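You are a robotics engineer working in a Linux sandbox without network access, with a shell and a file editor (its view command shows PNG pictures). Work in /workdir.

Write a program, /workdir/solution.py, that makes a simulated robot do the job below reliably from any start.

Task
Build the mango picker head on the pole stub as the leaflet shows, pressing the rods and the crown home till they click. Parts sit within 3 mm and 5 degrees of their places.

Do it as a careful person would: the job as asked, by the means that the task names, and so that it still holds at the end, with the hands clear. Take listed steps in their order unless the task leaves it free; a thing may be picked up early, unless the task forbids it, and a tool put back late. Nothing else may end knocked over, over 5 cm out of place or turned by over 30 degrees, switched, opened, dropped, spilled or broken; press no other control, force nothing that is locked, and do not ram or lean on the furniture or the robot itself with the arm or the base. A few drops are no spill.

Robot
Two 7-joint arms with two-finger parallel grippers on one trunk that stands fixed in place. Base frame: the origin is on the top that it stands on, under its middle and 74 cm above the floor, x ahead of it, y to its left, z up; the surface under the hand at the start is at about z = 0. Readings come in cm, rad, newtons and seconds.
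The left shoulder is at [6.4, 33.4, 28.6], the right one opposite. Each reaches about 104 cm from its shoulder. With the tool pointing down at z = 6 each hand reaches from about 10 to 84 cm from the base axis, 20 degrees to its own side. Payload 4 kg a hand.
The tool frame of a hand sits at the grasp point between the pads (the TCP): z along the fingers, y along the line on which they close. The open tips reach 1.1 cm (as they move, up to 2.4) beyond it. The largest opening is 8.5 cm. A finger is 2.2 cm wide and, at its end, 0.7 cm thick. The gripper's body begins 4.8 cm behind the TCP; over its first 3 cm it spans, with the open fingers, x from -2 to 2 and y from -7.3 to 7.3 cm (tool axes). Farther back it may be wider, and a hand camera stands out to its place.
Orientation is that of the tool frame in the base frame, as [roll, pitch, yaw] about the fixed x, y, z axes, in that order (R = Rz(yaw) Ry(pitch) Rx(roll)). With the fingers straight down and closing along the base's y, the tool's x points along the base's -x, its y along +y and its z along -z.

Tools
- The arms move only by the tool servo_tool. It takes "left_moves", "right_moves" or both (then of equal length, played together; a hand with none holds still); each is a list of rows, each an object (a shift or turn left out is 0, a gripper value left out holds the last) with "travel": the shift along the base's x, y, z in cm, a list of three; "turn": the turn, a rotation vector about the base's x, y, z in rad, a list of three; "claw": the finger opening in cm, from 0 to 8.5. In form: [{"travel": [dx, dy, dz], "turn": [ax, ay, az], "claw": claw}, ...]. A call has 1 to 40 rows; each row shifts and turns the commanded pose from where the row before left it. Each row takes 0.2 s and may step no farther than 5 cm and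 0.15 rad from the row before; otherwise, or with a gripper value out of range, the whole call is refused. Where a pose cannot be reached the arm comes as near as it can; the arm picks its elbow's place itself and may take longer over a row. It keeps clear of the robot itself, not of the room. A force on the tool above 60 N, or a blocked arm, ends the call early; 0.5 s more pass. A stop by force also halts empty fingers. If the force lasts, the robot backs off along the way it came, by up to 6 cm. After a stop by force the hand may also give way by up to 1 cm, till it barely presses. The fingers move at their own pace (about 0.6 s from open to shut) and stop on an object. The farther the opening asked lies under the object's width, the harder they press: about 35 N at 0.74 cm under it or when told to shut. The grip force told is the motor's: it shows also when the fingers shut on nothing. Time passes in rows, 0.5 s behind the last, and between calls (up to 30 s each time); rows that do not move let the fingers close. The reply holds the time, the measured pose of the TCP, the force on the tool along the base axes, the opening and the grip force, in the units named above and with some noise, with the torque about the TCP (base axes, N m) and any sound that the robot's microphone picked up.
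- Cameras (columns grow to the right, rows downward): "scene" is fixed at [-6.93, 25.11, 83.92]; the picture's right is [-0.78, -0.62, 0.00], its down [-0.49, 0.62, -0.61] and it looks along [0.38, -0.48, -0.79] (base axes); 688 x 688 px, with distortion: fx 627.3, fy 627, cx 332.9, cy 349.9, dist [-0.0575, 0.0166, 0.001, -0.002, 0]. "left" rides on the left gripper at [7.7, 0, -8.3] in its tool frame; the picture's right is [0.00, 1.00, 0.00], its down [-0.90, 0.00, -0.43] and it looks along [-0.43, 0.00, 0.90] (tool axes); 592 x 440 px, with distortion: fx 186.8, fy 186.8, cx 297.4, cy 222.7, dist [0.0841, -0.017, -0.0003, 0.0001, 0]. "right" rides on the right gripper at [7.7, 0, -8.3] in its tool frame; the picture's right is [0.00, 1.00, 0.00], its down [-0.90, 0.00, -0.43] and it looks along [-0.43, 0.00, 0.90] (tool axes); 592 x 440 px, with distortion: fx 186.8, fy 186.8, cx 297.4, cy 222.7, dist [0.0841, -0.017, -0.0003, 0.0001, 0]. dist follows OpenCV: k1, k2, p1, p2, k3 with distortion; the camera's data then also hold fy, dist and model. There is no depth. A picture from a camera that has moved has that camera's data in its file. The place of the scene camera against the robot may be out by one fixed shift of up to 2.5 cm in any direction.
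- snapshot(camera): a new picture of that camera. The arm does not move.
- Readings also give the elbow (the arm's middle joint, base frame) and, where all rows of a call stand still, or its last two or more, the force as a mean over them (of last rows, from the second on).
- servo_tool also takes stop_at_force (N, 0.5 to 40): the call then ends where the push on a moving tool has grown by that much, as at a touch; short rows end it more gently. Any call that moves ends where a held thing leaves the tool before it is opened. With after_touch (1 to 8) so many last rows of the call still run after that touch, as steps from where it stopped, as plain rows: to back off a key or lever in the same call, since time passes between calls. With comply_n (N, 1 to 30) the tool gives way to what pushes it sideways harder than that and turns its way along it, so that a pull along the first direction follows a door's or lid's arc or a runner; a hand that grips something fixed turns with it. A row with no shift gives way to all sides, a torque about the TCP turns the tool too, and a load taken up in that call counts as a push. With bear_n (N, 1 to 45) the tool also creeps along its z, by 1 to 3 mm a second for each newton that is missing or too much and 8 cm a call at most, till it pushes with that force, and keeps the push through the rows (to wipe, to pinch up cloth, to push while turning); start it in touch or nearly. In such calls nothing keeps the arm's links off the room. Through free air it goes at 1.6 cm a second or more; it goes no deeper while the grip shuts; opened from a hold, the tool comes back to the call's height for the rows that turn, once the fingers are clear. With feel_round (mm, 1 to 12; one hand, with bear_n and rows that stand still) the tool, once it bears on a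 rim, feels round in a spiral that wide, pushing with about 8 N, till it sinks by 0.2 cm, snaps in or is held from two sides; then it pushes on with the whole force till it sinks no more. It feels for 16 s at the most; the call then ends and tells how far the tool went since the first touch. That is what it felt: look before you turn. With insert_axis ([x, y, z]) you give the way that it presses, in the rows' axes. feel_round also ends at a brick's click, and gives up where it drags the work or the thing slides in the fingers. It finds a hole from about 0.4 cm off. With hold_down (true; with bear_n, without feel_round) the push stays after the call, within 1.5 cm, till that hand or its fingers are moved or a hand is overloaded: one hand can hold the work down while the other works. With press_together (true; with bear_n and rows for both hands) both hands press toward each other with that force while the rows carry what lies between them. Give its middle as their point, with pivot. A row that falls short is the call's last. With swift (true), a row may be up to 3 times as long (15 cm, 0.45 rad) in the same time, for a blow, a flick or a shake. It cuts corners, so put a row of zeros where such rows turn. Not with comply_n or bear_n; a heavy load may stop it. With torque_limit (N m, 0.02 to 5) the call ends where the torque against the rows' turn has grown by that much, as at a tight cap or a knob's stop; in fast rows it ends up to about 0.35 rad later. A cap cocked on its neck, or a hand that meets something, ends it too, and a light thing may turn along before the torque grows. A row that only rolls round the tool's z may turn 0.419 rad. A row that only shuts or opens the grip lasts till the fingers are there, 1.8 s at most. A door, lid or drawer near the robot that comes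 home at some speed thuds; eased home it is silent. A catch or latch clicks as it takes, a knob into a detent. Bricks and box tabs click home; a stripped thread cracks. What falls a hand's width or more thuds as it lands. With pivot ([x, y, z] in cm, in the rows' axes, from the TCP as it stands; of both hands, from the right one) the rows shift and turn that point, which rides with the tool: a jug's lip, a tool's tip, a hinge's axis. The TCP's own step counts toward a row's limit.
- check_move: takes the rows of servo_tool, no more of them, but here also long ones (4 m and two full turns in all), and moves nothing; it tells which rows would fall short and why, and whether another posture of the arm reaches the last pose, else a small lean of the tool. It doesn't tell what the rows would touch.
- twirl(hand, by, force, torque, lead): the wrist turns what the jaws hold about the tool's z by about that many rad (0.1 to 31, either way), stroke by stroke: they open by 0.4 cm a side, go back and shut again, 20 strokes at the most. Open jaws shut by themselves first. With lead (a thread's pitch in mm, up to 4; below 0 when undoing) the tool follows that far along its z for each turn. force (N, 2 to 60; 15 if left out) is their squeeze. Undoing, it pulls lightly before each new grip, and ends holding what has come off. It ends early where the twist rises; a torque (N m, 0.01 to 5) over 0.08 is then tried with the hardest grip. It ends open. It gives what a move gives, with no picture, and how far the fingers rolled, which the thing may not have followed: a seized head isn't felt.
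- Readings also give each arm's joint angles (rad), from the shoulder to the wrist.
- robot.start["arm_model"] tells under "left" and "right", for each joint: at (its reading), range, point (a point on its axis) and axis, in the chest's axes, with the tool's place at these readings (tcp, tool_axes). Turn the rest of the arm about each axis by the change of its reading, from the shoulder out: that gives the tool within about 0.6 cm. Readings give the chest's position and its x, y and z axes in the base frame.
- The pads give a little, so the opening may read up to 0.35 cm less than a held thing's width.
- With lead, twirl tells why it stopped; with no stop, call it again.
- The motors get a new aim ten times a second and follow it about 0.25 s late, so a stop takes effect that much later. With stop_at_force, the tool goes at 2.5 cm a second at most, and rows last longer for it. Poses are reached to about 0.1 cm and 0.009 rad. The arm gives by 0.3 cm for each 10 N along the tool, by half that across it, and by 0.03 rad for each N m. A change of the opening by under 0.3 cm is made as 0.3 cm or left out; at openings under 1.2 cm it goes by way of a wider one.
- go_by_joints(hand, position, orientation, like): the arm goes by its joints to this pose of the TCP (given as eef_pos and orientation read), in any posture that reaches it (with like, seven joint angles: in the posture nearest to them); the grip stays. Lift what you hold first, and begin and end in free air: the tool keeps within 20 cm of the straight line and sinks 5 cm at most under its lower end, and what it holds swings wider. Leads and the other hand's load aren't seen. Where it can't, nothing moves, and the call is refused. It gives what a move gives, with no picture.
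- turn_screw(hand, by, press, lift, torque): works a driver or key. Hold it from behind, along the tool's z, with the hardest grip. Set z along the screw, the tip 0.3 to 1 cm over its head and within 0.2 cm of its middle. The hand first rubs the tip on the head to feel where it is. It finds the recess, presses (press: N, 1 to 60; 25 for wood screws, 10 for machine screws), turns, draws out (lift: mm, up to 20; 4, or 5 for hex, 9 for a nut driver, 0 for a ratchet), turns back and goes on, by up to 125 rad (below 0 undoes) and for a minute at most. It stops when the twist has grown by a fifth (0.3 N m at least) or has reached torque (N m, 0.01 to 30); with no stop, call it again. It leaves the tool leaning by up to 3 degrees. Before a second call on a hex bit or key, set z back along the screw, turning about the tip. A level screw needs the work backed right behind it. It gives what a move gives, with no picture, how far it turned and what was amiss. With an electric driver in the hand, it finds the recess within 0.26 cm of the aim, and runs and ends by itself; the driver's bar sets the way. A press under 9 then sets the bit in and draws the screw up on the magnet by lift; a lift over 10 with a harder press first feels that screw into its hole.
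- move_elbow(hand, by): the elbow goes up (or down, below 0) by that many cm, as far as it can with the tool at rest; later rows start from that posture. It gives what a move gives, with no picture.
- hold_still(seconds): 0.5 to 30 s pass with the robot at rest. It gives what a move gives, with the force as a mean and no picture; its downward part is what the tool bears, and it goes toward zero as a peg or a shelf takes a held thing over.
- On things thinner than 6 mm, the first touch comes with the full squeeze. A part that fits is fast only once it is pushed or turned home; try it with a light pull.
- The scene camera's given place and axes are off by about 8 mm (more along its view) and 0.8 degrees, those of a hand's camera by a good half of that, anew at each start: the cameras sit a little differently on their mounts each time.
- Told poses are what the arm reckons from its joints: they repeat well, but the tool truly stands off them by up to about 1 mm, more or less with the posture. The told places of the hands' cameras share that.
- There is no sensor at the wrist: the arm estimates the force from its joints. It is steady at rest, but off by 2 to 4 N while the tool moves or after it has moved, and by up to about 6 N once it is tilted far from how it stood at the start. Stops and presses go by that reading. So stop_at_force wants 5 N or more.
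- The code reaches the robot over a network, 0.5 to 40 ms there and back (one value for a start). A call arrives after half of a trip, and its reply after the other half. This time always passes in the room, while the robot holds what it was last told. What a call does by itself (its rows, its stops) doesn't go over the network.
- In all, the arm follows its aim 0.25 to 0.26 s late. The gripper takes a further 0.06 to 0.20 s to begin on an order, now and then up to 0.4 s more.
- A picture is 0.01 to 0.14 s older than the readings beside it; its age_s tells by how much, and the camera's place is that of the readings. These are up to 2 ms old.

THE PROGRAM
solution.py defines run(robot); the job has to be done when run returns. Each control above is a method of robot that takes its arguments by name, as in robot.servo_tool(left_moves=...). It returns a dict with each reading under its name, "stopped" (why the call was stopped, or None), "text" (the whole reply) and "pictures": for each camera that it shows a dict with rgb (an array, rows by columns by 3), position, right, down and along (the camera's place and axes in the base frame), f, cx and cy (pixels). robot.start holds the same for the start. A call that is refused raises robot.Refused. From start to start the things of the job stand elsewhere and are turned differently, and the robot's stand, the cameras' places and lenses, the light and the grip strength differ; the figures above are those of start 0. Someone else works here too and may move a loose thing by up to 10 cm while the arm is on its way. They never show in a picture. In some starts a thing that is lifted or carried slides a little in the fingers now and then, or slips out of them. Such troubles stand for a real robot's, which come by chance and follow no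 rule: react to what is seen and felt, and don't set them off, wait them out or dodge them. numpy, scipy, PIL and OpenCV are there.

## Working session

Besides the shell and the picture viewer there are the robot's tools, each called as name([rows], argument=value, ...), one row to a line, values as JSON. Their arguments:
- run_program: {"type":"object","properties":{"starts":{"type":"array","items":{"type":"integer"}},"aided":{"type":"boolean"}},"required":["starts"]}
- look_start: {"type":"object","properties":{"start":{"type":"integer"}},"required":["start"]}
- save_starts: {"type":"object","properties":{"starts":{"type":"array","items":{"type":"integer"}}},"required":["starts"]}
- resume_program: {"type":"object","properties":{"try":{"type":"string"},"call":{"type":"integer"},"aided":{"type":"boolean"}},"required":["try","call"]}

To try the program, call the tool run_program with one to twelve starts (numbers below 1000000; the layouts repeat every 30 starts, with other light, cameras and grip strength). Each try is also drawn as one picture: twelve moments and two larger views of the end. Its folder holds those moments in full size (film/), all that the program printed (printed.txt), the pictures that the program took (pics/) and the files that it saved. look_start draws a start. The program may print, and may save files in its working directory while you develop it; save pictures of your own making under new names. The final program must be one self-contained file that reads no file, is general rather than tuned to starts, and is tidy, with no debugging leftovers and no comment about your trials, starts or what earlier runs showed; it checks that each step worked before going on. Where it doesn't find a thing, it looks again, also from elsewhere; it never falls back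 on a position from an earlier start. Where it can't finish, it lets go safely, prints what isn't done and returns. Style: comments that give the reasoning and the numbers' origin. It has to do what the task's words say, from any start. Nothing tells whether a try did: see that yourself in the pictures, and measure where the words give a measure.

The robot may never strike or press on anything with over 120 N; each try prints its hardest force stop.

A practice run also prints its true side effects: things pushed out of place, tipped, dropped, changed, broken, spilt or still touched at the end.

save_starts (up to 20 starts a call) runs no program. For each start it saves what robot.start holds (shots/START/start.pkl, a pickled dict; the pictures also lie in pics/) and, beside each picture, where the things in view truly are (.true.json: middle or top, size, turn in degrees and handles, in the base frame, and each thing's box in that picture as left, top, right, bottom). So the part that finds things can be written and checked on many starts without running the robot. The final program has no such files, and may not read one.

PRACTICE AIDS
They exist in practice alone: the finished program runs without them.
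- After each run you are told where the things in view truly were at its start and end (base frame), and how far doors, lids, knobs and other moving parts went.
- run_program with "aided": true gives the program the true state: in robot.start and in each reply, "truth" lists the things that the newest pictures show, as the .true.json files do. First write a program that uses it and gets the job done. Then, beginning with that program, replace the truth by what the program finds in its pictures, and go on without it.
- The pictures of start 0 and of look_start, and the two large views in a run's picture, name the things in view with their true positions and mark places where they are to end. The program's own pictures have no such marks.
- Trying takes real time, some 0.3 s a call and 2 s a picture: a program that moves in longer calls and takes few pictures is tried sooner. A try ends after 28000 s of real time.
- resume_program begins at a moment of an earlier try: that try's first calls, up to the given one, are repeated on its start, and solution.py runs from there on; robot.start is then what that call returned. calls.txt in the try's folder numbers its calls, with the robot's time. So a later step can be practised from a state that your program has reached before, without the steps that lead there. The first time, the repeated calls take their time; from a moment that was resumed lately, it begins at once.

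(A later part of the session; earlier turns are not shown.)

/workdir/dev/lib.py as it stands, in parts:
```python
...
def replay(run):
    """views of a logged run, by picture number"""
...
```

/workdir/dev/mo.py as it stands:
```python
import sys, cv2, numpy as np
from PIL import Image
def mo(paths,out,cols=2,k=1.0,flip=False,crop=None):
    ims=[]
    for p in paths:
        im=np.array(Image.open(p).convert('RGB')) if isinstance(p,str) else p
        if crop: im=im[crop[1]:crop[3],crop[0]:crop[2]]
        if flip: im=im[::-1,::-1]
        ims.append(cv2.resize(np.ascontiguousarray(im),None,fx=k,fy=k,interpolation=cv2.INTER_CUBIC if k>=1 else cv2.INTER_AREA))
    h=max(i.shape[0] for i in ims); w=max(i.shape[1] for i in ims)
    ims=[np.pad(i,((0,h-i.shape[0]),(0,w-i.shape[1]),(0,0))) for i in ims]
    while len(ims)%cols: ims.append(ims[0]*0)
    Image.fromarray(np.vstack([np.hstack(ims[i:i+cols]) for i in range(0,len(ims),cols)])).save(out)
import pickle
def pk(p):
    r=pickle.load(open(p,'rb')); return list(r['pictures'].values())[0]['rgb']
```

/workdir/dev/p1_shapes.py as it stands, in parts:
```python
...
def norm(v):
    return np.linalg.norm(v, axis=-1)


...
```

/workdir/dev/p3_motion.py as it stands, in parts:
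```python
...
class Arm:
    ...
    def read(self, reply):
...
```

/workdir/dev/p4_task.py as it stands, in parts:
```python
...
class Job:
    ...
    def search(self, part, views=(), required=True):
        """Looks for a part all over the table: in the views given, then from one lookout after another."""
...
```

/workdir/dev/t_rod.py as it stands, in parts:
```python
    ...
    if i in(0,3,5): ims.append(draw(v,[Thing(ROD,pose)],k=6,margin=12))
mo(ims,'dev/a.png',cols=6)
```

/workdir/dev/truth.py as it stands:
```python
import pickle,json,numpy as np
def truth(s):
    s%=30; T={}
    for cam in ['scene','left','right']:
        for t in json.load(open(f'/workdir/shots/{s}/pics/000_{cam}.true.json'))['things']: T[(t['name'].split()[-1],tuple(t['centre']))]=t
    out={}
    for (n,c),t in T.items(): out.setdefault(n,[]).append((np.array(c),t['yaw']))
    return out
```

```bash
cd /workdir; cat dev/p9_log.py; cat dev/lib.py; cat dev/slides.py; cat dev/t_plan.py; ls runs; ls runs/013_start11; cat runs/013_start11/log.txt | tail -60
```

```text
# ---- development logging only
import functools, sys, time
_S = {"truth": None, "t": 0, "n": 0, "pic": 0}
def _f(a, n=2): return np.round(np.asarray(a, float), n).tolist()
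def _pose(p): return f"{_f(p.p)} yaw {np.degrees(p.yaw):.1f} lean {np.degrees(p.lean):.1f}" if p is not None else "None"
_NAMES = {"hub": "picker hub", "cushion": "fruit cushion", "crown": "finger crown", "rod": "basket rod", "rod block": "rod block", "leaflet": "leaflet"}
def _true(part, pose):
    c = pose(Z * part.height / 2)
    ts = [t for t in _S["truth"] or [] if t["name"] == _NAMES.get(part.name)]
    if not ts: return ""
    t = min(ts, key=lambda t: norm(np.array(t["centre"]) - c))
    return f" | err {_f(c - t['centre'])} dyaw {wrap(np.degrees(pose.yaw) - t['yaw'], np.degrees(part.period) or 1e-9):.1f} tilt {t['tilt']} z {t['foot_top_z']}"
class _Spy:
    def __init__(s, robot): s.r = robot; s.start = robot.start; s.Refused = robot.Refused
    def __getattr__(s, name):
        def call(**k):
            r = getattr(s.r, name)(**k); _S["n"] += 1
            if "truth" in r: _S["truth"] = r["truth"]
            if name == "snapshot":
                _S["pic"] += 1; return r
            side = k.get("hand") or ("left" if "left_moves" in k else "right")
            if f"{side}_eef_pos" in r:
                rows = k.get(f"{side}_moves", [])
                opts = {a: b for a, b in k.items() if a in ("stop_at_force", "bear_n", "feel_round")}
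                if rows and "claw" in rows[-1]: opts["claw"] = rows[-1]["claw"]
                ex = {a: b for a, b in r.items() if not a.startswith(("left_", "right_", "chest", "stopped in", "left j", "right j")) and a not in ("text", "pictures", "truth", "t", "stopped")}
                q = r[f"{side}_joint angles"]
                print(f"   #{_S['n']} t{r['t']:.0f} {side[0]} {name[:5]} {len(rows)} {opts or ''} p{r[side + '_eef_pos']} F{r[side + '_contact_force']} w{r[side + '_grip_width']}/{r[side + '_finger_force']} el{r[side + '_elbow']} q3 {q[2]:.2f} q7 {q[6]:.2f} {ex or ''} {('STOP ' + r['stopped'][:110]) if r['stopped'] else ''}")
            return r
        return call
_fit, _find, _look, _cal = fit, find, Arm.look, calibrate
_depth = [0]
def fit(thing, views, *a, **k):
    pose, q = _fit(thing, views, *a, **k)
    if not _depth[0]: print(f"  fit {thing.part.name} q{q:.2f} {_pose(pose)} moved {_f(pose.p - thing.pose.p)}{_true(thing.part, pose)}")
    return pose, q
def find(part, views, *a, **k):
    _depth[0] += 1
    try: pose = _find(part, views, *a, **k)
    finally: _depth[0] -= 1
    print(f"  find {part.name} in {len(views)}: {_pose(pose)}{_true(part, pose) if pose else ''}")
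    return pose
def calibrate(camera, *a):
    pose, q = _cal(camera, *a); print(f"  cal q{q:.2f} {_pose(pose)} mount {_f(camera.mount[:3])} {_f(camera.mount[3:] * 1000, 1)}"); return pose, q
def _logged_look(self):
    v = _look(self); print(f"  PIC {_S['pic']} #{_S['n']} {self.side} w {self.opening} mount {_f(self.camera.mount, 4)} tool {_f(self.pose.p)} {_f(rotvec(self.pose.R), 4)}"); return v
Arm.look = _logged_look
def _wrap(name):
    f = getattr(Job, name)
    @functools.wraps(f)
    def g(self, *a, **k):
        print(f"> {name} {' '.join(getattr(x, 'name', None) or getattr(getattr(x, 'part', None), 'name', '') for x in a)} #{_S['n']}")
        try: r = f(self, *a, **k)
        except Trouble as e:
            if not getattr(e, "told", 0): print(f"!! TROUBLE in {name}: {e}"); e.told = 1
            raise
        if name == "choose": print("  chose", r[0].side, "pitch", round(float(np.arccos(min(1, -r[1].R[2, 2]))), 2))
        elif r is not None and not isinstance(r, Thing): print(f"< {name} {r}")
        return r
    setattr(Job, name, g)
for _n in vars(Job).copy():
    if _n in ("survey", "search", "calibrate", "choose", "take", "set_in", "press", "let_go") or _n.startswith(("press_", "check", "recover", "fit_")): _wrap(_n)
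_run = run
def run(robot):
    import io, contextlib, traceback
    buf = io.StringIO(); t0 = time.process_time()
    with contextlib.redirect_stdout(buf):
        try: _run(_Spy(robot))
        except BaseException: print("!! CRASH", traceback.format_exc())
    open("log.txt", "w").write(buf.getvalue())
    for line in buf.getvalue().splitlines():
        if line.startswith("!!") or not line.startswith((" ", ">", "<")): print(line[:140])
    print(f"calls {_S['n']} pics {_S['pic']} cpu {time.process_time() - t0:.0f}")
import sys,pickle,json,glob,time; sys.path.insert(0,'/workdir/dev')
import os
for _n in ('p1_shapes','p2_vision','p3_motion','p4_task'):
    if os.path.exists(f'/workdir/dev/{_n}.py'): exec(compile(open(f'/workdir/dev/{_n}.py').read(),_n,'exec'))
from truth import truth
from mo import mo,pk
from PIL import Image
np.set_printoptions(precision=3,suppress=True,linewidth=160)
def tool_of(pic):
    R=Rotation.from_matrix(np.c_[pic['right'],pic['down'],pic['along']]).as_matrix()
    C=np.c_[[0,1,0],unit(np.array([-.9023,0,-.4311])),unit(np.array([-.4311,0,.9023]))]
    Rt=R@C.T; return Pose(np.array(pic['position'])-Rt@[7.68,0,-8.37],Rt)
def view_of(pic,cam,w=8.5):
    v=View(pic,cam,tool_of(pic),w); v.rgb=pic['rgb']; return v
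def load(png,cam,w=8.5):
    pic=json.load(open(png[:-4]+'.json')); pic['rgb']=np.array(Image.open(png).convert('RGB')); return view_of(pic,cam,w)
def draw(v,things,k=3,margin=15,others=(),full=False):
    uv=[];wt=[]
    for t in things:
        m=Match(v,t,1.5,others); uv.append(v.project(t.pose(m.local))); wt.append(m.weights)
    uv=np.vstack(uv); wt=np.concatenate(wt)
    if len(uv)==0 or full: lo,hi=np.array([0,0]),v.size
    else: lo=np.maximum(uv.min(0)-margin,0).astype(int); hi=(uv.max(0)+margin).astype(int)
    im=cv2.resize(v.rgb[lo[1]:hi[1],lo[0]:hi[0]],None,fx=k,fy=k,interpolation=cv2.INTER_CUBIC)
    for a,w in zip(uv,wt): cv2.circle(im,tuple(np.round(((a-lo+.5)*k-.5)).astype(int).tolist()),1,(0,255,0) if w>.2 else (0,120,255),-1)
    return im
import re
def replay(run):
    """views of a logged run, by picture number"""
    out={}; files=sorted(glob.glob(f'/workdir/runs/{run}/pics/*.png')); files=[f for f in files if not os.path.basename(f).startswith('000_')]
    logs=[l for l in open(f'/workdir/runs/{run}/log.txt') if l.startswith('  PIC')]
    woods={}
    def get(n):
        l=logs[n-1]; m=re.match(r'  PIC (\d+) #\d+ (\w+) w ([\d.-]+) mount (\[.*?\]) tool (\[.*?\]) (\[.*?\])',l)
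        cam=Camera(); cam.mount=np.array(eval(m[4])); f=files[n-1]; assert m[2] in f,(f,l)
        if m[2] not in woods:
            c0=Camera(); load([x for x in files if m[2] in x][0],c0).colours; woods[m[2]]=c0.wood
        cam.wood=woods[m[2]]
        pic=json.load(open(f[:-4]+'.json')); pic['rgb']=np.array(Image.open(f).convert('RGB'))
        v=View(pic,cam,Pose(eval(m[5]),rot(eval(m[6]))),float(m[3])); v.rgb=pic['rgb']; v.file=f
        return v
    return get
import re,sys,glob
for r in sorted(glob.glob(sys.argv[1]),key=lambda s:int(s.split('start')[1])):
    out=[];on=False
    L=open(r+'/log.txt').read().splitlines()
    g=max([float(m) for m in re.findall(r' w0\.[78]\d*/([\d.]+)',' '.join(L))] or [0])
    for l in L:
        if l.startswith('> set_in'): on=True
        elif on and l.startswith('  fit'):
            m=re.search(r'fit (\w+) q([\d.]+).*lean ([\d.]+) moved (\[.*?\])',l); mv=eval(m[4])
            out.append(f"{m[1][:2]} {max(abs(mv[0]),abs(mv[1])):.1f},{mv[2]:+.1f},{float(m[3]):.0f}"); on=False
    print(r[5:],f'g{g:.0f}',' | '.join(out))
exec(open('/workdir/dev/lib.py').read())
class Fake:
    pass
STUBS={}
for s in range(30):
    rb=Fake(); rb.start=pickle.load(open(f'shots/{s}/start.pkl','rb')); job=Job(rb); T=truth(s)
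    for n,part in (('hub',HUB),('cushion',CUSHION),('crown',CROWN),('block',BLOCK),('leaflet',LEAFLET)):
        if n in T: job.known[part]=Thing(part,upright(T[n][0][0]*(1,1,0),np.radians(T[n][0][1])))
    stub=upright((55,0,0),0) if s==24 else upright((31,-5,0),PI/2)
    job.arm=job.arms[1]; out=[]; t=time.time()
    for part,z in ((HUB,5),(CUSHION,9),(ROD,9),(CROWN,18.8)):
        for th in (job.stock_rods() if part is ROD else [job.known[part]]):
            try:
                arm,g=job.choose(th,stub.shifted(Z*z)); job.arm=arm
                out.append(f"{part.name[:2]}:{arm.side[0]}{np.arccos(-g.R[2,2]):.1f}/{job.effort(arm,th.pose@g,HOLDS[part].ajar,job.things(th),7):.1f}")
            except Trouble as e: out.append(f'{part.name}:XXX')
        job.known.pop(part,None)
    print(s,' '.join(out),round(time.time()-t,1))
002_start1
004_start0
005_start0
006_start0
007_start0
008_start0
009_start0
010_start24
010_start9
011_start0
012_start1
012_start11
012_start2
012_start24
012_start3
012_start4
012_start5
012_start8
013_start10
013_start11
013_start12
013_start13
013_start14
013_start15
013_start2
013_start3
013_start6
013_start7
013_start8
013_start9
calls.txt
film
film.png
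log.txt
pics
printed.txt
solution.py
   #205 t348 l servo 15  p[21.2, -30.89, 16.77] F[-1.1, 1.1, -0.8] w2.41/0.1 el[21.1, 0.5, 50.61] q3 -0.60 q7 -0.58  
  PIC 40 #206 left w 2.41 mount [-0.1225, 0.1395, -1.352, -0.0038, -0.0021, 0.0074] tool [21.2, -30.89, 16.77] [2.7802, -1.4598, 0.0023]
  fit rod block q0.65 [24.36, -35.62, 0.0] yaw 94.5 lean 0.0 moved [0.03, 0.03, 0.0] | err [0.06, 0.08, 0.0] dyaw 0.5 tilt 0 z [0.0, 3.4]
  fit rod q0.66 [21.21, -30.85, 0.8] yaw 94.5 lean 0.5 moved [-0.01, -0.0, 0.0] | err [-0.03, 0.08, -0.0] dyaw -0.0 tilt 0 z [0.8, 11.8]
   #207 t349 l servo 1  p[21.16, -30.81, 16.71] F[-0.4, 0.7, -0.7] w2.41/0.1 el[21.2, 0.62, 50.71] q3 -0.60 q7 -0.59  
  PIC 41 #208 left w 2.41 mount [-0.1225, 0.1395, -1.352, -0.0038, -0.0021, 0.0074] tool [21.16, -30.81, 16.71] [2.7826, -1.4575, 0.0032]
  fit rod block q0.71 [24.35, -35.58, 0.0] yaw 94.4 lean 0.0 moved [-0.0, 0.04, 0.0] | err [0.05, 0.12, 0.0] dyaw 0.4 tilt 0 z [0.0, 3.4]
  fit rod q0.71 [21.22, -30.8, 0.8] yaw 94.4 lean 0.4 moved [-0.0, -0.0, 0.0] | err [-0.01, 0.11, -0.0] dyaw 0.0 tilt 0 z [0.8, 11.8]
   #209 t350 l servo 1  p[21.16, -30.81, 16.69] F[-0.3, 0.7, -0.7] w2.41/0.1 el[21.2, 0.62, 50.71] q3 -0.60 q7 -0.59  
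   #210 t354 l servo 19 {'stop_at_force': 8} p[21.12, -30.76, 11.18] F[-0.6, 0.4, -1.0] w2.41/0.0 el[21.91, -0.1, 49.21] q3 -0.58 q7 -0.61  
   #211 t355 l servo 1 {'claw': 0.0} p[21.12, -30.76, 11.2] F[-0.7, 0.1, -1.2] w0.81/22.5 el[21.91, -0.1, 49.21] q3 -0.58 q7 -0.61  
   #212 t356 l servo 4  p[21.11, -30.77, 15.76] F[2.0, -0.2, -1.8] w0.81/22.7 el[21.49, 0.49, 50.4] q3 -0.61 q7 -0.60  
> set_in  #212
   #213 t362 l servo 22  p[38.06, -12.38, 22.7] F[-0.4, 2.1, -2.5] w0.81/22.7 el[29.69, 17.19, 59.6] q3 -0.71 q7 -0.24  
  PIC 42 #214 left w 0.81 mount [-0.1225, 0.1395, -1.352, -0.0038, -0.0021, 0.0074] tool [38.06, -12.38, 22.7] [2.7328, -1.543, -0.0119]
  fit rod q0.68 [38.01, -12.4, 12.28] yaw 90.8 lean 0.4 moved [-0.05, 0.0, -0.02] | err [-0.06, 0.09, -0.02] dyaw 0.0 tilt 1 z [12.3, 23.3]
  fit hub q0.67 [33.92, -14.95, 5.13] yaw 90.6 lean 0.1 moved [-0.04, -0.02, 0.13] | err [-0.08, 0.05, 0.13] dyaw -0.4 tilt 0 z [5.0, 11.0]
   #215 t362 l servo 1  p[38.01, -12.33, 21.45] F[1.0, 1.3, -1.8] w0.81/22.8 el[29.79, 17.21, 59.5] q3 -0.70 q7 -0.25  
   #216 t366 l servo 17 {'stop_at_force': 9} p[38.05, -12.38, 19.8] F[0.5, 1.5, 0.6] w0.81/23.1 el[30.21, 17.0, 59.1] q3 -0.69 q7 -0.26  
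> press   #216
   #217 t367 l servo 2  p[38.03, -12.41, 19.57] F[0.9, 2.1, 0.9] w0.81/22.9 el[30.22, 16.93, 59.0] q3 -0.69 q7 -0.26  
   #218 t368 l servo 2  p[38.05, -12.41, 19.52] F[1.1, 2.8, 3.2] w0.81/22.9 el[30.22, 16.93, 59.0] q3 -0.69 q7 -0.26  
   #219 t369 l servo 2  p[38.12, -12.41, 19.41] F[1.3, 2.9, 6.8] w0.81/22.6 el[30.22, 16.93, 59.0] q3 -0.69 q7 -0.26  
   #220 t370 l servo 2  p[38.11, -12.4, 19.39] F[1.4, 2.6, 8.3] w0.81/23.0 el[30.19, 17.0, 59.02] q3 -0.69 q7 -0.26  
   #221 t371 l servo 2  p[38.09, -12.43, 19.37] F[1.5, 3.4, 11.1] w0.81/22.9 el[30.11, 16.89, 58.99] q3 -0.69 q7 -0.27  
   #222 t372 l servo 2  p[38.13, -12.43, 19.38] F[1.0, 3.4, 14.1] w0.81/22.8 el[30.19, 16.9, 59.01] q3 -0.69 q7 -0.26  
   #223 t373 l servo 2  p[38.14, -12.44, 19.28] F[0.9, 4.3, 15.7] w0.81/22.6 el[30.19, 16.9, 59.01] q3 -0.69 q7 -0.26 {'heard': 'snap'} 
   #224 t374 l servo 2  p[38.06, -12.46, 19.4] F[1.2, 1.6, 2.5] w0.81/23.1 el[30.19, 16.9, 59.01] q3 -0.69 q7 -0.26  
< press True
> let_go  #224
   #225 t375 l servo 1 {'claw': 2.0} p[38.01, -12.42, 19.3] F[-0.5, 0.4, -0.5] w1.99/0.1 el[30.19, 16.9, 59.01] q3 -0.69 q7 -0.26  
   #226 t376 l servo 4  p[38.01, -12.43, 24.86] F[-0.1, 1.3, -1.8] w1.99/0.1 el[28.8, 17.48, 60.41] q3 -0.69 q7 -0.23  
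> check_seat rod  #226
  PIC 43 #227 left w 1.99 mount [-0.1225, 0.1395, -1.352, -0.0038, -0.0021, 0.0074] tool [38.01, -12.43, 24.86] [2.7338, -1.54, 0.0056]
  fit hub q0.67 [33.9, -14.93, 5.09] yaw 90.4 lean 0.1 moved [-0.06, -0.0, 0.09] | err [-0.1, 0.07, 0.09] dyaw 0.4 tilt 0 z [5.0, 11.0]
  fit rod q0.78 [38.03, -12.52, 9.03] yaw 90.4 lean 0.3 moved [-0.01, -0.02, -0.05] | err [-0.05, 0.07, 0.03] dyaw 0.0 tilt 0 z [9.0, 20.0]
  seat [-0.01 -0.02 -0.05] 0.3 0.78
< check_seat -0.05412419393909751
> fit_part crown  #227
> take crown  #227
> choose crown  #227
  chose left pitch 0.0
   #228 t377 l servo 1 {'claw': 2.4} p[38.04, -12.43, 24.87] F[-0.1, 1.4, -1.2] w2.41/0.0 el[28.8, 17.48, 60.3] q3 -0.69 q7 -0.23  
   #229 t381 l servo 18  p[35.93, 19.12, 11.83] F[-0.3, 1.3, -0.1] w2.41/0.0 el[26.09, 39.11, 65.02] q3 -0.94 q7 0.61  
  PIC 44 #230 left w 2.41 mount [-0.1225, 0.1395, -1.352, -0.0038, -0.0021, 0.0074] tool [35.93, 19.12, 11.83] [2.0846, -2.3421, 0.001]
  fit crown q0.55 [35.45, 14.42, 0.0] yaw 23.3 lean 0.0 moved [0.05, 0.0, 0.0] | err [0.05, 0.12, -0.05] dyaw 0.3 tilt 0 z [0.0, 6.9]
   #231 t382 l servo 1  p[35.96, 19.11, 11.87] F[-0.6, 1.2, -0.5] w2.41/0.0 el[26.09, 39.1, 65.09] q3 -0.94 q7 0.61  
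  PIC 45 #232 left w 2.41 mount [-0.1225, 0.1395, -1.352, -0.0038, -0.0021, 0.0074] tool [35.96, 19.11, 11.87] [2.0876, -2.3431, 0.0059]
  fit crown q0.57 [35.4, 14.39, 0.0] yaw 23.3 lean 0.0 moved [-0.05, -0.02, 0.0] | err [0.0, 0.09, -0.05] dyaw 0.3 tilt 0 z [0.0, 6.9]
   #233 t383 l servo 1  p[35.96, 19.1, 11.87] F[-0.6, 1.3, -0.6] w2.41/0.0 el[26.09, 39.1, 65.09] q3 -0.94 q7 0.61  
   #234 t388 l servo 24 {'stop_at_force': 8} p[35.9, 19.12, 4.6] F[1.1, 1.2, -0.9] w2.41/0.1 el[31.5, 35.79, 62.0] q3 -0.70 q7 0.41  
   #235 t389 l servo 1 {'claw': 0.0} p[35.97, 19.05, 4.59] F[0.4, 0.0, -0.6] w0.81/22.5 el[31.51, 35.71, 61.89] q3 -0.70 q7 0.41  
   #236 t390 l servo 2  p[35.92, 19.09, 6.54] F[-0.6, -1.2, -0.9] w0.81/22.9 el[30.1, 36.8, 62.9] q3 -0.77 q7 0.47  
> set_in  #236
   #237 t396 l servo 25  p[33.86, -10.24, 26.43] F[1.3, -0.6, -0.5] w0.76/22.3 el[28.21, 20.68, 62.21] q3 -0.86 q7 0.19  
  PIC 46 #238 left w 0.76 mount [-0.1225, 0.1395, -1.352, -0.0038, -0.0021, 0.0074] tool [33.86, -10.24, 26.43] [2.2277, -2.2016, 0.0116]
  fit crown q0.11 [33.83, -14.77, 21.49] yaw 30.3 lean 1.6 moved [-0.05, 0.2, -0.38] | err [-0.58, -6.16, 4.54] dyaw -9.7 tilt 56 z [13.1, 27.7]
!! TROUBLE in set_in: the crown is not in the fingers as it was taken
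Not done: the crown is not in the fingers as it was taken
  PIC 47 #239 left w 0.76 mount [-0.1225, 0.1395, -1.352, -0.0038, -0.0021, 0.0074] tool [33.86, -10.24, 26.43] [2.2277, -2.2016, 0.0116]
```

View /workdir/start0/pics/000_scene.png

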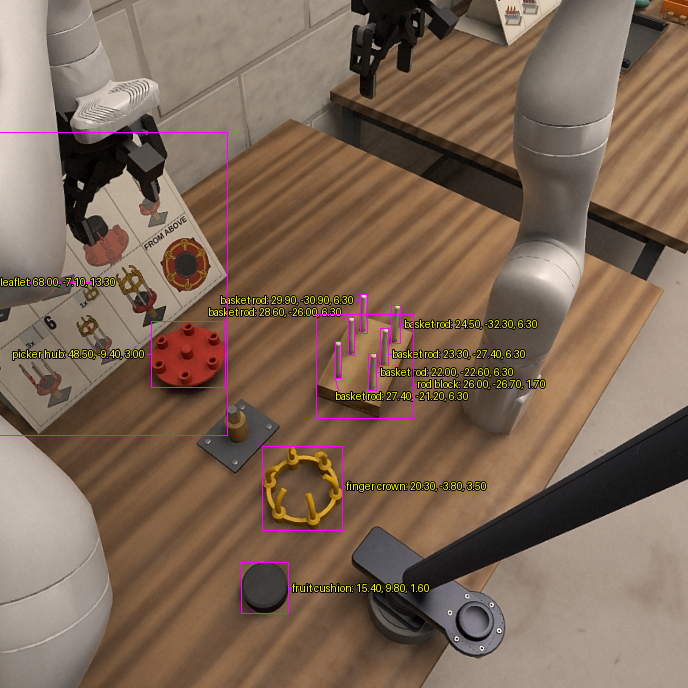

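```bash
cd /workdir; python3 dev/slides.py 'runs/01[123]_*'; grep -h "find" runs/01[123]_*/log.txt | awk '{print $2,$3,$4,$5}' | sort | uniq -c | sort -rn | head -20; for f in runs/01[123]_*; do grep -n -E "^> take|  find|^> search" $f/log.txt | awk -v f=$f '/take/{t=1} t&&/find|search/{print f, $0}' | cut -c1-170; done
```

```text
011_start0 g36 hu 0.1,+0.1,0 | cu 0.1,-0.1,3 | ro 0.0,+0.0,0 | ro 0.2,+0.1,0 | ro 0.1,+0.1,0 | ro 0.1,+0.1,1 | ro 0.2,+0.1,1 | ro 0.1,+0.0,1 | cr 0.0,+0.1,0
012_start1 g41 hu 0.1,+0.2,1 | cu 0.1,+0.1,0 | ro 0.1,-0.0,0 | ro 0.1,+0.2,0 | ro 0.1,-0.0,0 | ro 0.2,+0.1,0 | ro 0.2,+0.2,1 | ro 0.1,-0.1,0 | cr 0.1,+0.2,0
012_start2 g0 
013_start2 g32 hu 0.1,+0.1,1 | cu 0.1,+0.1,0 | ro 0.1,+0.0,0 | ro 0.1,+0.2,0 | ro 0.0,+0.2,0 | ro 0.0,+0.1,0 | ro 0.1,+0.2,1 | ro 0.1,-0.1,0 | cr 0.1,+0.1,0
013_start3 g40 hu 0.1,+0.1,1 | cu 0.1,+0.0,0 | ro 0.2,+0.0,1 | ro 0.1,+0.1,0 | ro 0.0,+0.0,0 | ro 0.1,+0.1,0 | ro 0.0,+0.1,0 | ro 0.1,-0.0,0 | cr 0.0,+0.2,1
012_start3 g0 
012_start4 g45 hu 0.1,-0.4,1 | cu 0.1,+0.0,0 | ro 0.1,-0.0,0 | ro 0.1,+0.1,0 | ro 0.2,-0.0,0 | ro 0.1,+0.1,0 | ro 0.1,+0.0,0 | ro 0.1,-0.1,0 | cr 0.0,+0.1,0
012_start5 g36 hu 0.1,+0.1,1 | cu 0.1,+0.1,0 | ro 0.0,+0.1,0 | ro 0.0,+0.2,0 | ro 0.1,+0.1,1 | ro 0.0,+0.1,0 | ro 0.0,+0.3,1 | ro 0.1,+0.0,0 | cr 0.0,+0.2,0
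013_start6 g33 hu 0.1,+0.2,1 | cu 0.2,+0.7,0 | ro 0.1,+0.0,1 | ro 0.1,+0.2,0 | ro 0.1,+0.0,0 | ro 0.0,+0.1,0 | ro 0.1,+0.0,0 | ro 0.1,-0.2,1 | cr 0.1,+0.1,0
013_start7 g24 hu 0.1,+0.0,1 | cu 0.1,+0.1,0 | ro 0.1,-0.0,0 | ro 0.1,+0.1,0 | ro 0.0,+0.1,1 | ro 0.2,+0.2,1 | ro 0.0,+0.3,1 | ro 0.2,-0.1,0 | cr 0.0,+0.2,0
013_start8 g24 hu 0.0,+0.2,0 | cu 0.0,+0.2,0 | ro 0.1,+0.1,0 | ro 0.1,+0.2,1 | ro 0.0,+0.3,0 | ro 0.1,+0.1,0 | ro 0.1,+0.3,0 | ro 0.1,+0.1,1 | cr 0.0,+0.2,0
012_start8 g0 
013_start9 g29 hu 0.1,-0.0,1 | cu 0.1,-0.1,0 | ro 0.1,+0.1,0 | ro 0.1,+0.1,1 | ro 0.1,+0.1,1 | ro 0.1,-0.1,0 | ro 0.1,+0.1,1 | ro 0.1,+0.1,1 | cr 0.0,-0.0,0
013_start10 g26 hu 0.0,+0.1,0 | cu 0.1,+0.1,0 | ro 0.2,-0.1,1 | ro 0.1,+0.1,0 | ro 0.1,+0.1,0 | ro 0.1,-0.0,0 | ro 0.1,-0.1,0 | ro 0.2,+0.1,0 | cr 0.1,+0.2,0
012_start11 g0 
013_start11 g24 hu 0.1,+0.1,1 | cu 0.1,-0.1,0 | ro 0.0,+0.3,0 | ro 0.1,-0.1,1 | ro 0.0,+0.0,0 | ro 0.1,-0.0,0 | ro 0.2,+0.1,0 | ro 0.1,-0.0,0 | cr 0.2,-0.4,2
013_start12 g22 hu 0.1,+0.1,0 | cu 0.1,+0.1,0 | ro 0.1,+0.0,0 | ro 0.1,+0.0,0 | ro 0.1,+0.1,0 | ro 0.1,+0.1,0 | ro 0.0,+0.3,1 | ro 0.1,-0.1,0 | cr 0.0,+0.1,1
013_start13 g41 hu 0.1,+0.2,1 | cu 0.1,+0.1,0 | ro 0.2,-0.0,0 | ro 0.1,-0.1,1 | ro 0.1,-0.1,0 | ro 0.1,+0.0,0 | ro 0.1,+0.2,1 | ro 0.2,-0.1,0 | cr 0.1,+0.2,1
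013_start14 g40 hu 0.1,+0.1,1 | cu 0.1,+0.0,0 | ro 0.1,+0.0,0 | ro 0.0,-0.1,0 | ro 0.0,+0.0,0 | ro 0.0,+0.1,0 | ro 0.1,+0.0,0 | ro 0.2,+0.1,1 | cr 0.2,-0.3,4
013_start15 g36 hu 0.0,+0.1,1 | cu 0.0,+0.1,0 | ro 0.0,-0.0,0 | ro 0.1,+0.2,0 | ro 0.1,-0.1,0 | ro 0.1,+0.1,1 | ro 0.1,-0.1,1 | ro 0.1,-0.1,1 | cr 0.1,+0.1,1
012_start24 g24 hu 0.1,+0.1,0 | cu 0.1,-0.0,1 | ro 0.1,-0.0,0 | ro 0.2,-0.0,1 | ro 0.1,-0.0,0 | ro 0.1,+0.1,0 | ro 0.1,+0.0,0 | ro 0.1,-0.0,1 | cr 0.1,+0.1,1
     21 pole stub in 2:
     17 rod block in 3:
      1 leaflet in 2: [68.66,
      1 leaflet in 2: [68.65,
      1 leaflet in 2: [67.34,
      1 leaflet in 2: [67.27,
      1 leaflet in 2: [67.25,
      1 leaflet in 2: [66.89,
      1 leaflet in 2: [66.87,
      1 leaflet in 2: [66.77,
      1 leaflet in 2: [65.51,
      1 leaflet in 2: [64.71,
      1 leaflet in 2: [63.24,
      1 leaflet in 2: [63.21,
      1 leaflet in 2: [62.29,
      1 leaflet in 2: [61.62,
      1 leaflet in 2: [59.53,
      1 leaflet in 2: [59.51,
      1 leaflet in 2: [59.31,
      1 leaflet in 2: [54.98,
```

```bash
cd /workdir; cat runs/013_start11/printed.txt | tail -20; tail -12 runs/013_start11/calls.txt | cut -c1-200; ls runs/013_start11/film; export OMP_NUM_THREADS=1; python3 - <<'E'
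exec(open('dev/lib.py').read())
g=replay('013_start11')
mo([g(45).rgb,g(46).rgb],'dev/a.png',cols=2,k=1)
E
```

```text
!! TROUBLE in set_in: the crown is not in the fingers as it was taken
Not done: the crown is not in the fingers as it was taken
calls 239 pics 47 cpu 15
228 377.2 s servo_tool
229 381.4 s servo_tool
230 381.5 s snapshot
231 382.3 s servo_tool
232 382.3 s snapshot
233 383.1 s servo_tool
234 388.4 s servo_tool
235 389.4 s servo_tool
236 390.3 s servo_tool
237 396.4 s servo_tool
238 396.4 s snapshot
239 396.5 s snapshot
00_0s.png
01_24s.png
02_55s.png
03_76s.png
04_99s.png
05_118s.png
06_152s.png
07_188s.png
08_238s.png
09_281s.png
10_348s.png
11_396s.png
```

View /workdir/dev/a.png

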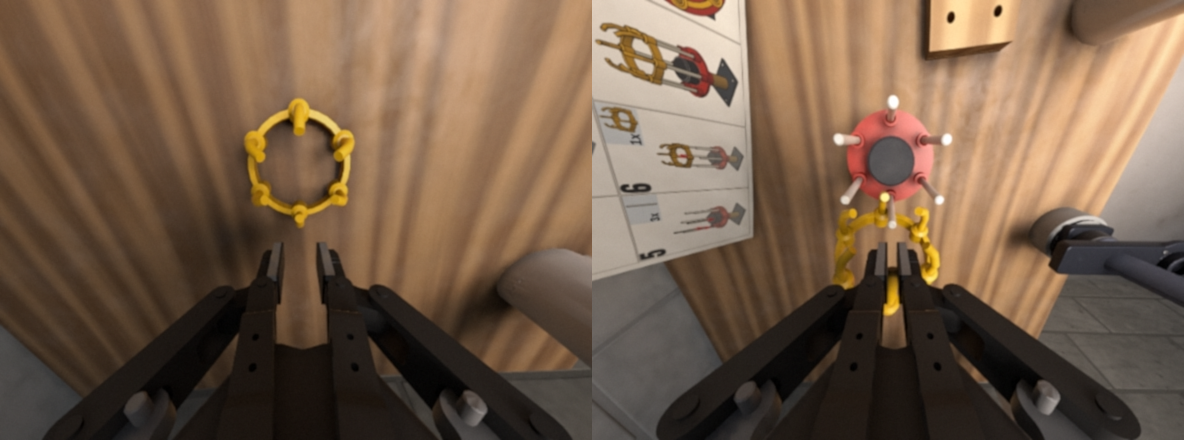

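```bash
cd /workdir; export OMP_NUM_THREADS=1; python3 - <<'E'
exec(open('dev/lib.py').read())
for r in sorted(glob.glob('runs/01[123]_*')):
    s=int(r.split('start')[1]); T=truth(s); L=open(r+'/log.txt').read().splitlines(); out=[]
    for n,key in (('hub','hub'),('cushion','cushion'),('crown','crown'),('block','rod block')):
        ps=[eval(re.search(r'(\[.*?\])',l)[1]) for l in L if re.match(rf'  (find {key} in \d+: \[|fit {key} q)',l)]
        ps=[p for p in ps if abs(p[2])<0.05]
        if n in T and ps:
            d=[norm((np.array(p)-T[n][0][0])[:2]) for p in ps]
            out.append(f"{n} first {d[0]:.1f} max {max(d):.1f}")
    print(r,out)
E
grep -h -A1 "claw': 0.0" runs/013_*/log.txt | grep -B0 "claw': 0.0" | awk '{for(i=1;i<=NF;i++) if($i~/^w/) printf "%s ",$i} NR%9==0{print ""}' | head -14
```

```text
runs/011_start0 ['hub first 0.1 max 0.2', 'cushion first 0.1 max 0.2', 'crown first 0.1 max 0.1', 'block first 0.1 max 0.2']
runs/012_start1 ['hub first 0.1 max 0.1', 'cushion first 0.1 max 0.1', 'crown first 0.1 max 0.2', 'block first 0.0 max 0.2']
runs/012_start11 []
runs/012_start2 []
runs/012_start24 ['hub first 0.2 max 0.2', 'cushion first 0.1 max 0.1', 'crown first 0.4 max 0.4', 'block first 0.2 max 0.2']
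runs/012_start3 []
runs/012_start4 ['hub first 0.1 max 0.1', 'cushion first 0.1 max 0.1', 'crown first 0.2 max 0.2', 'block first 0.1 max 0.4']
runs/012_start5 ['hub first 0.1 max 0.1', 'cushion first 0.1 max 0.1', 'crown first 0.1 max 0.1', 'block first 0.1 max 0.1']
runs/012_start8 []
runs/013_start10 ['hub first 0.1 max 0.1', 'cushion first 0.2 max 0.2', 'crown first 0.1 max 0.1', 'block first 0.1 max 0.2']
runs/013_start11 ['hub first 0.1 max 0.2', 'cushion first 0.2 max 0.2', 'crown first 0.1 max 0.1', 'block first 0.1 max 0.1']
runs/013_start12 ['hub first 0.0 max 0.1', 'cushion first 0.1 max 0.1', 'crown first 0.1 max 0.2', 'block first 0.1 max 0.2']
runs/013_start13 ['hub first 0.2 max 0.3', 'cushion first 0.2 max 0.2', 'crown first 0.4 max 0.4', 'block first 0.1 max 0.5']
runs/013_start14 ['hub first 0.0 max 0.2', 'cushion first 0.0 max 0.2', 'crown first 0.2 max 0.2', 'block first 0.0 max 0.2']
runs/013_start15 ['hub first 0.1 max 0.1', 'cushion first 0.1 max 0.1', 'crown first 0.1 max 0.1', 'block first 0.1 max 0.1']
runs/013_start2 ['hub first 0.0 max 0.1', 'cushion first 0.1 max 0.1', 'crown first 0.2 max 0.2', 'block first 0.0 max 0.1']
runs/013_start3 ['hub first 0.1 max 0.1', 'cushion first 0.2 max 0.2', 'crown first 0.2 max 0.2', 'block first 0.0 max 0.2']
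runs/013_start6 ['hub first 0.1 max 0.2', 'cushion first 0.1 max 0.1', 'crown first 0.2 max 0.2', 'block first 0.0 max 0.2']
runs/013_start7 ['hub first 0.0 max 0.2', 'cushion first 0.2 max 0.2', 'crown first 0.0 max 0.0', 'block first 0.1 max 0.3']
runs/013_start8 ['hub first 0.1 max 0.1', 'cushion first 0.1 max 0.1', 'crown first 0.1 max 0.1', 'block first 0.1 max 0.1']
runs/013_start9 ['hub first 0.0 max 0.1', 'cushion first 0.1 max 0.2', 'crown first 0.1 max 0.1', 'block first 0.2 max 0.2']
w1.76/24.4 w0.81/24.9 w0.81/24.9 w0.81/24.6 w0.81/24.8 
w0.81/24.4 w0.81/24.8 w0.81/24.5 w1.79/22.8 
w0.81/22.8 w0.81/22.6 w0.81/22.8 w0.81/23.0 w0.81/23.0 
w0.81/22.5 w0.81/22.5 w1.76/21.7 w0.0/18.0 
w0.8/21.7 w0.8/21.9 w0.8/21.8 w0.8/22.1 w0.8/21.4 
w0.8/21.9 w0.8/21.9 w1.76/40.7 w0.82/40.8 
w0.82/41.4 w0.82/40.9 w0.82/41.1 w0.82/41.1 w0.82/40.5 
w0.82/40.9 w1.76/38.8 w0.8/38.7 w0.8/38.7 
w0.8/38.9 w0.8/38.4 w0.8/38.9 w0.8/39.2 w0.8/39.1 
w1.79/35.0 w0.82/35.0 w0.82/34.7 w0.82/35.0 
w0.82/35.2 w0.82/35.0 w0.82/35.1 w0.82/34.5 w1.76/30.2 
w0.8/30.5 w0.8/30.6 w0.8/31.2 w0.8/30.1 
w0.8/30.3 w0.8/30.5 w0.8/31.1 w1.76/38.5 w0.79/38.7 
w0.79/38.5 w0.79/39.1 w0.79/39.0 w0.79/39.1 
```

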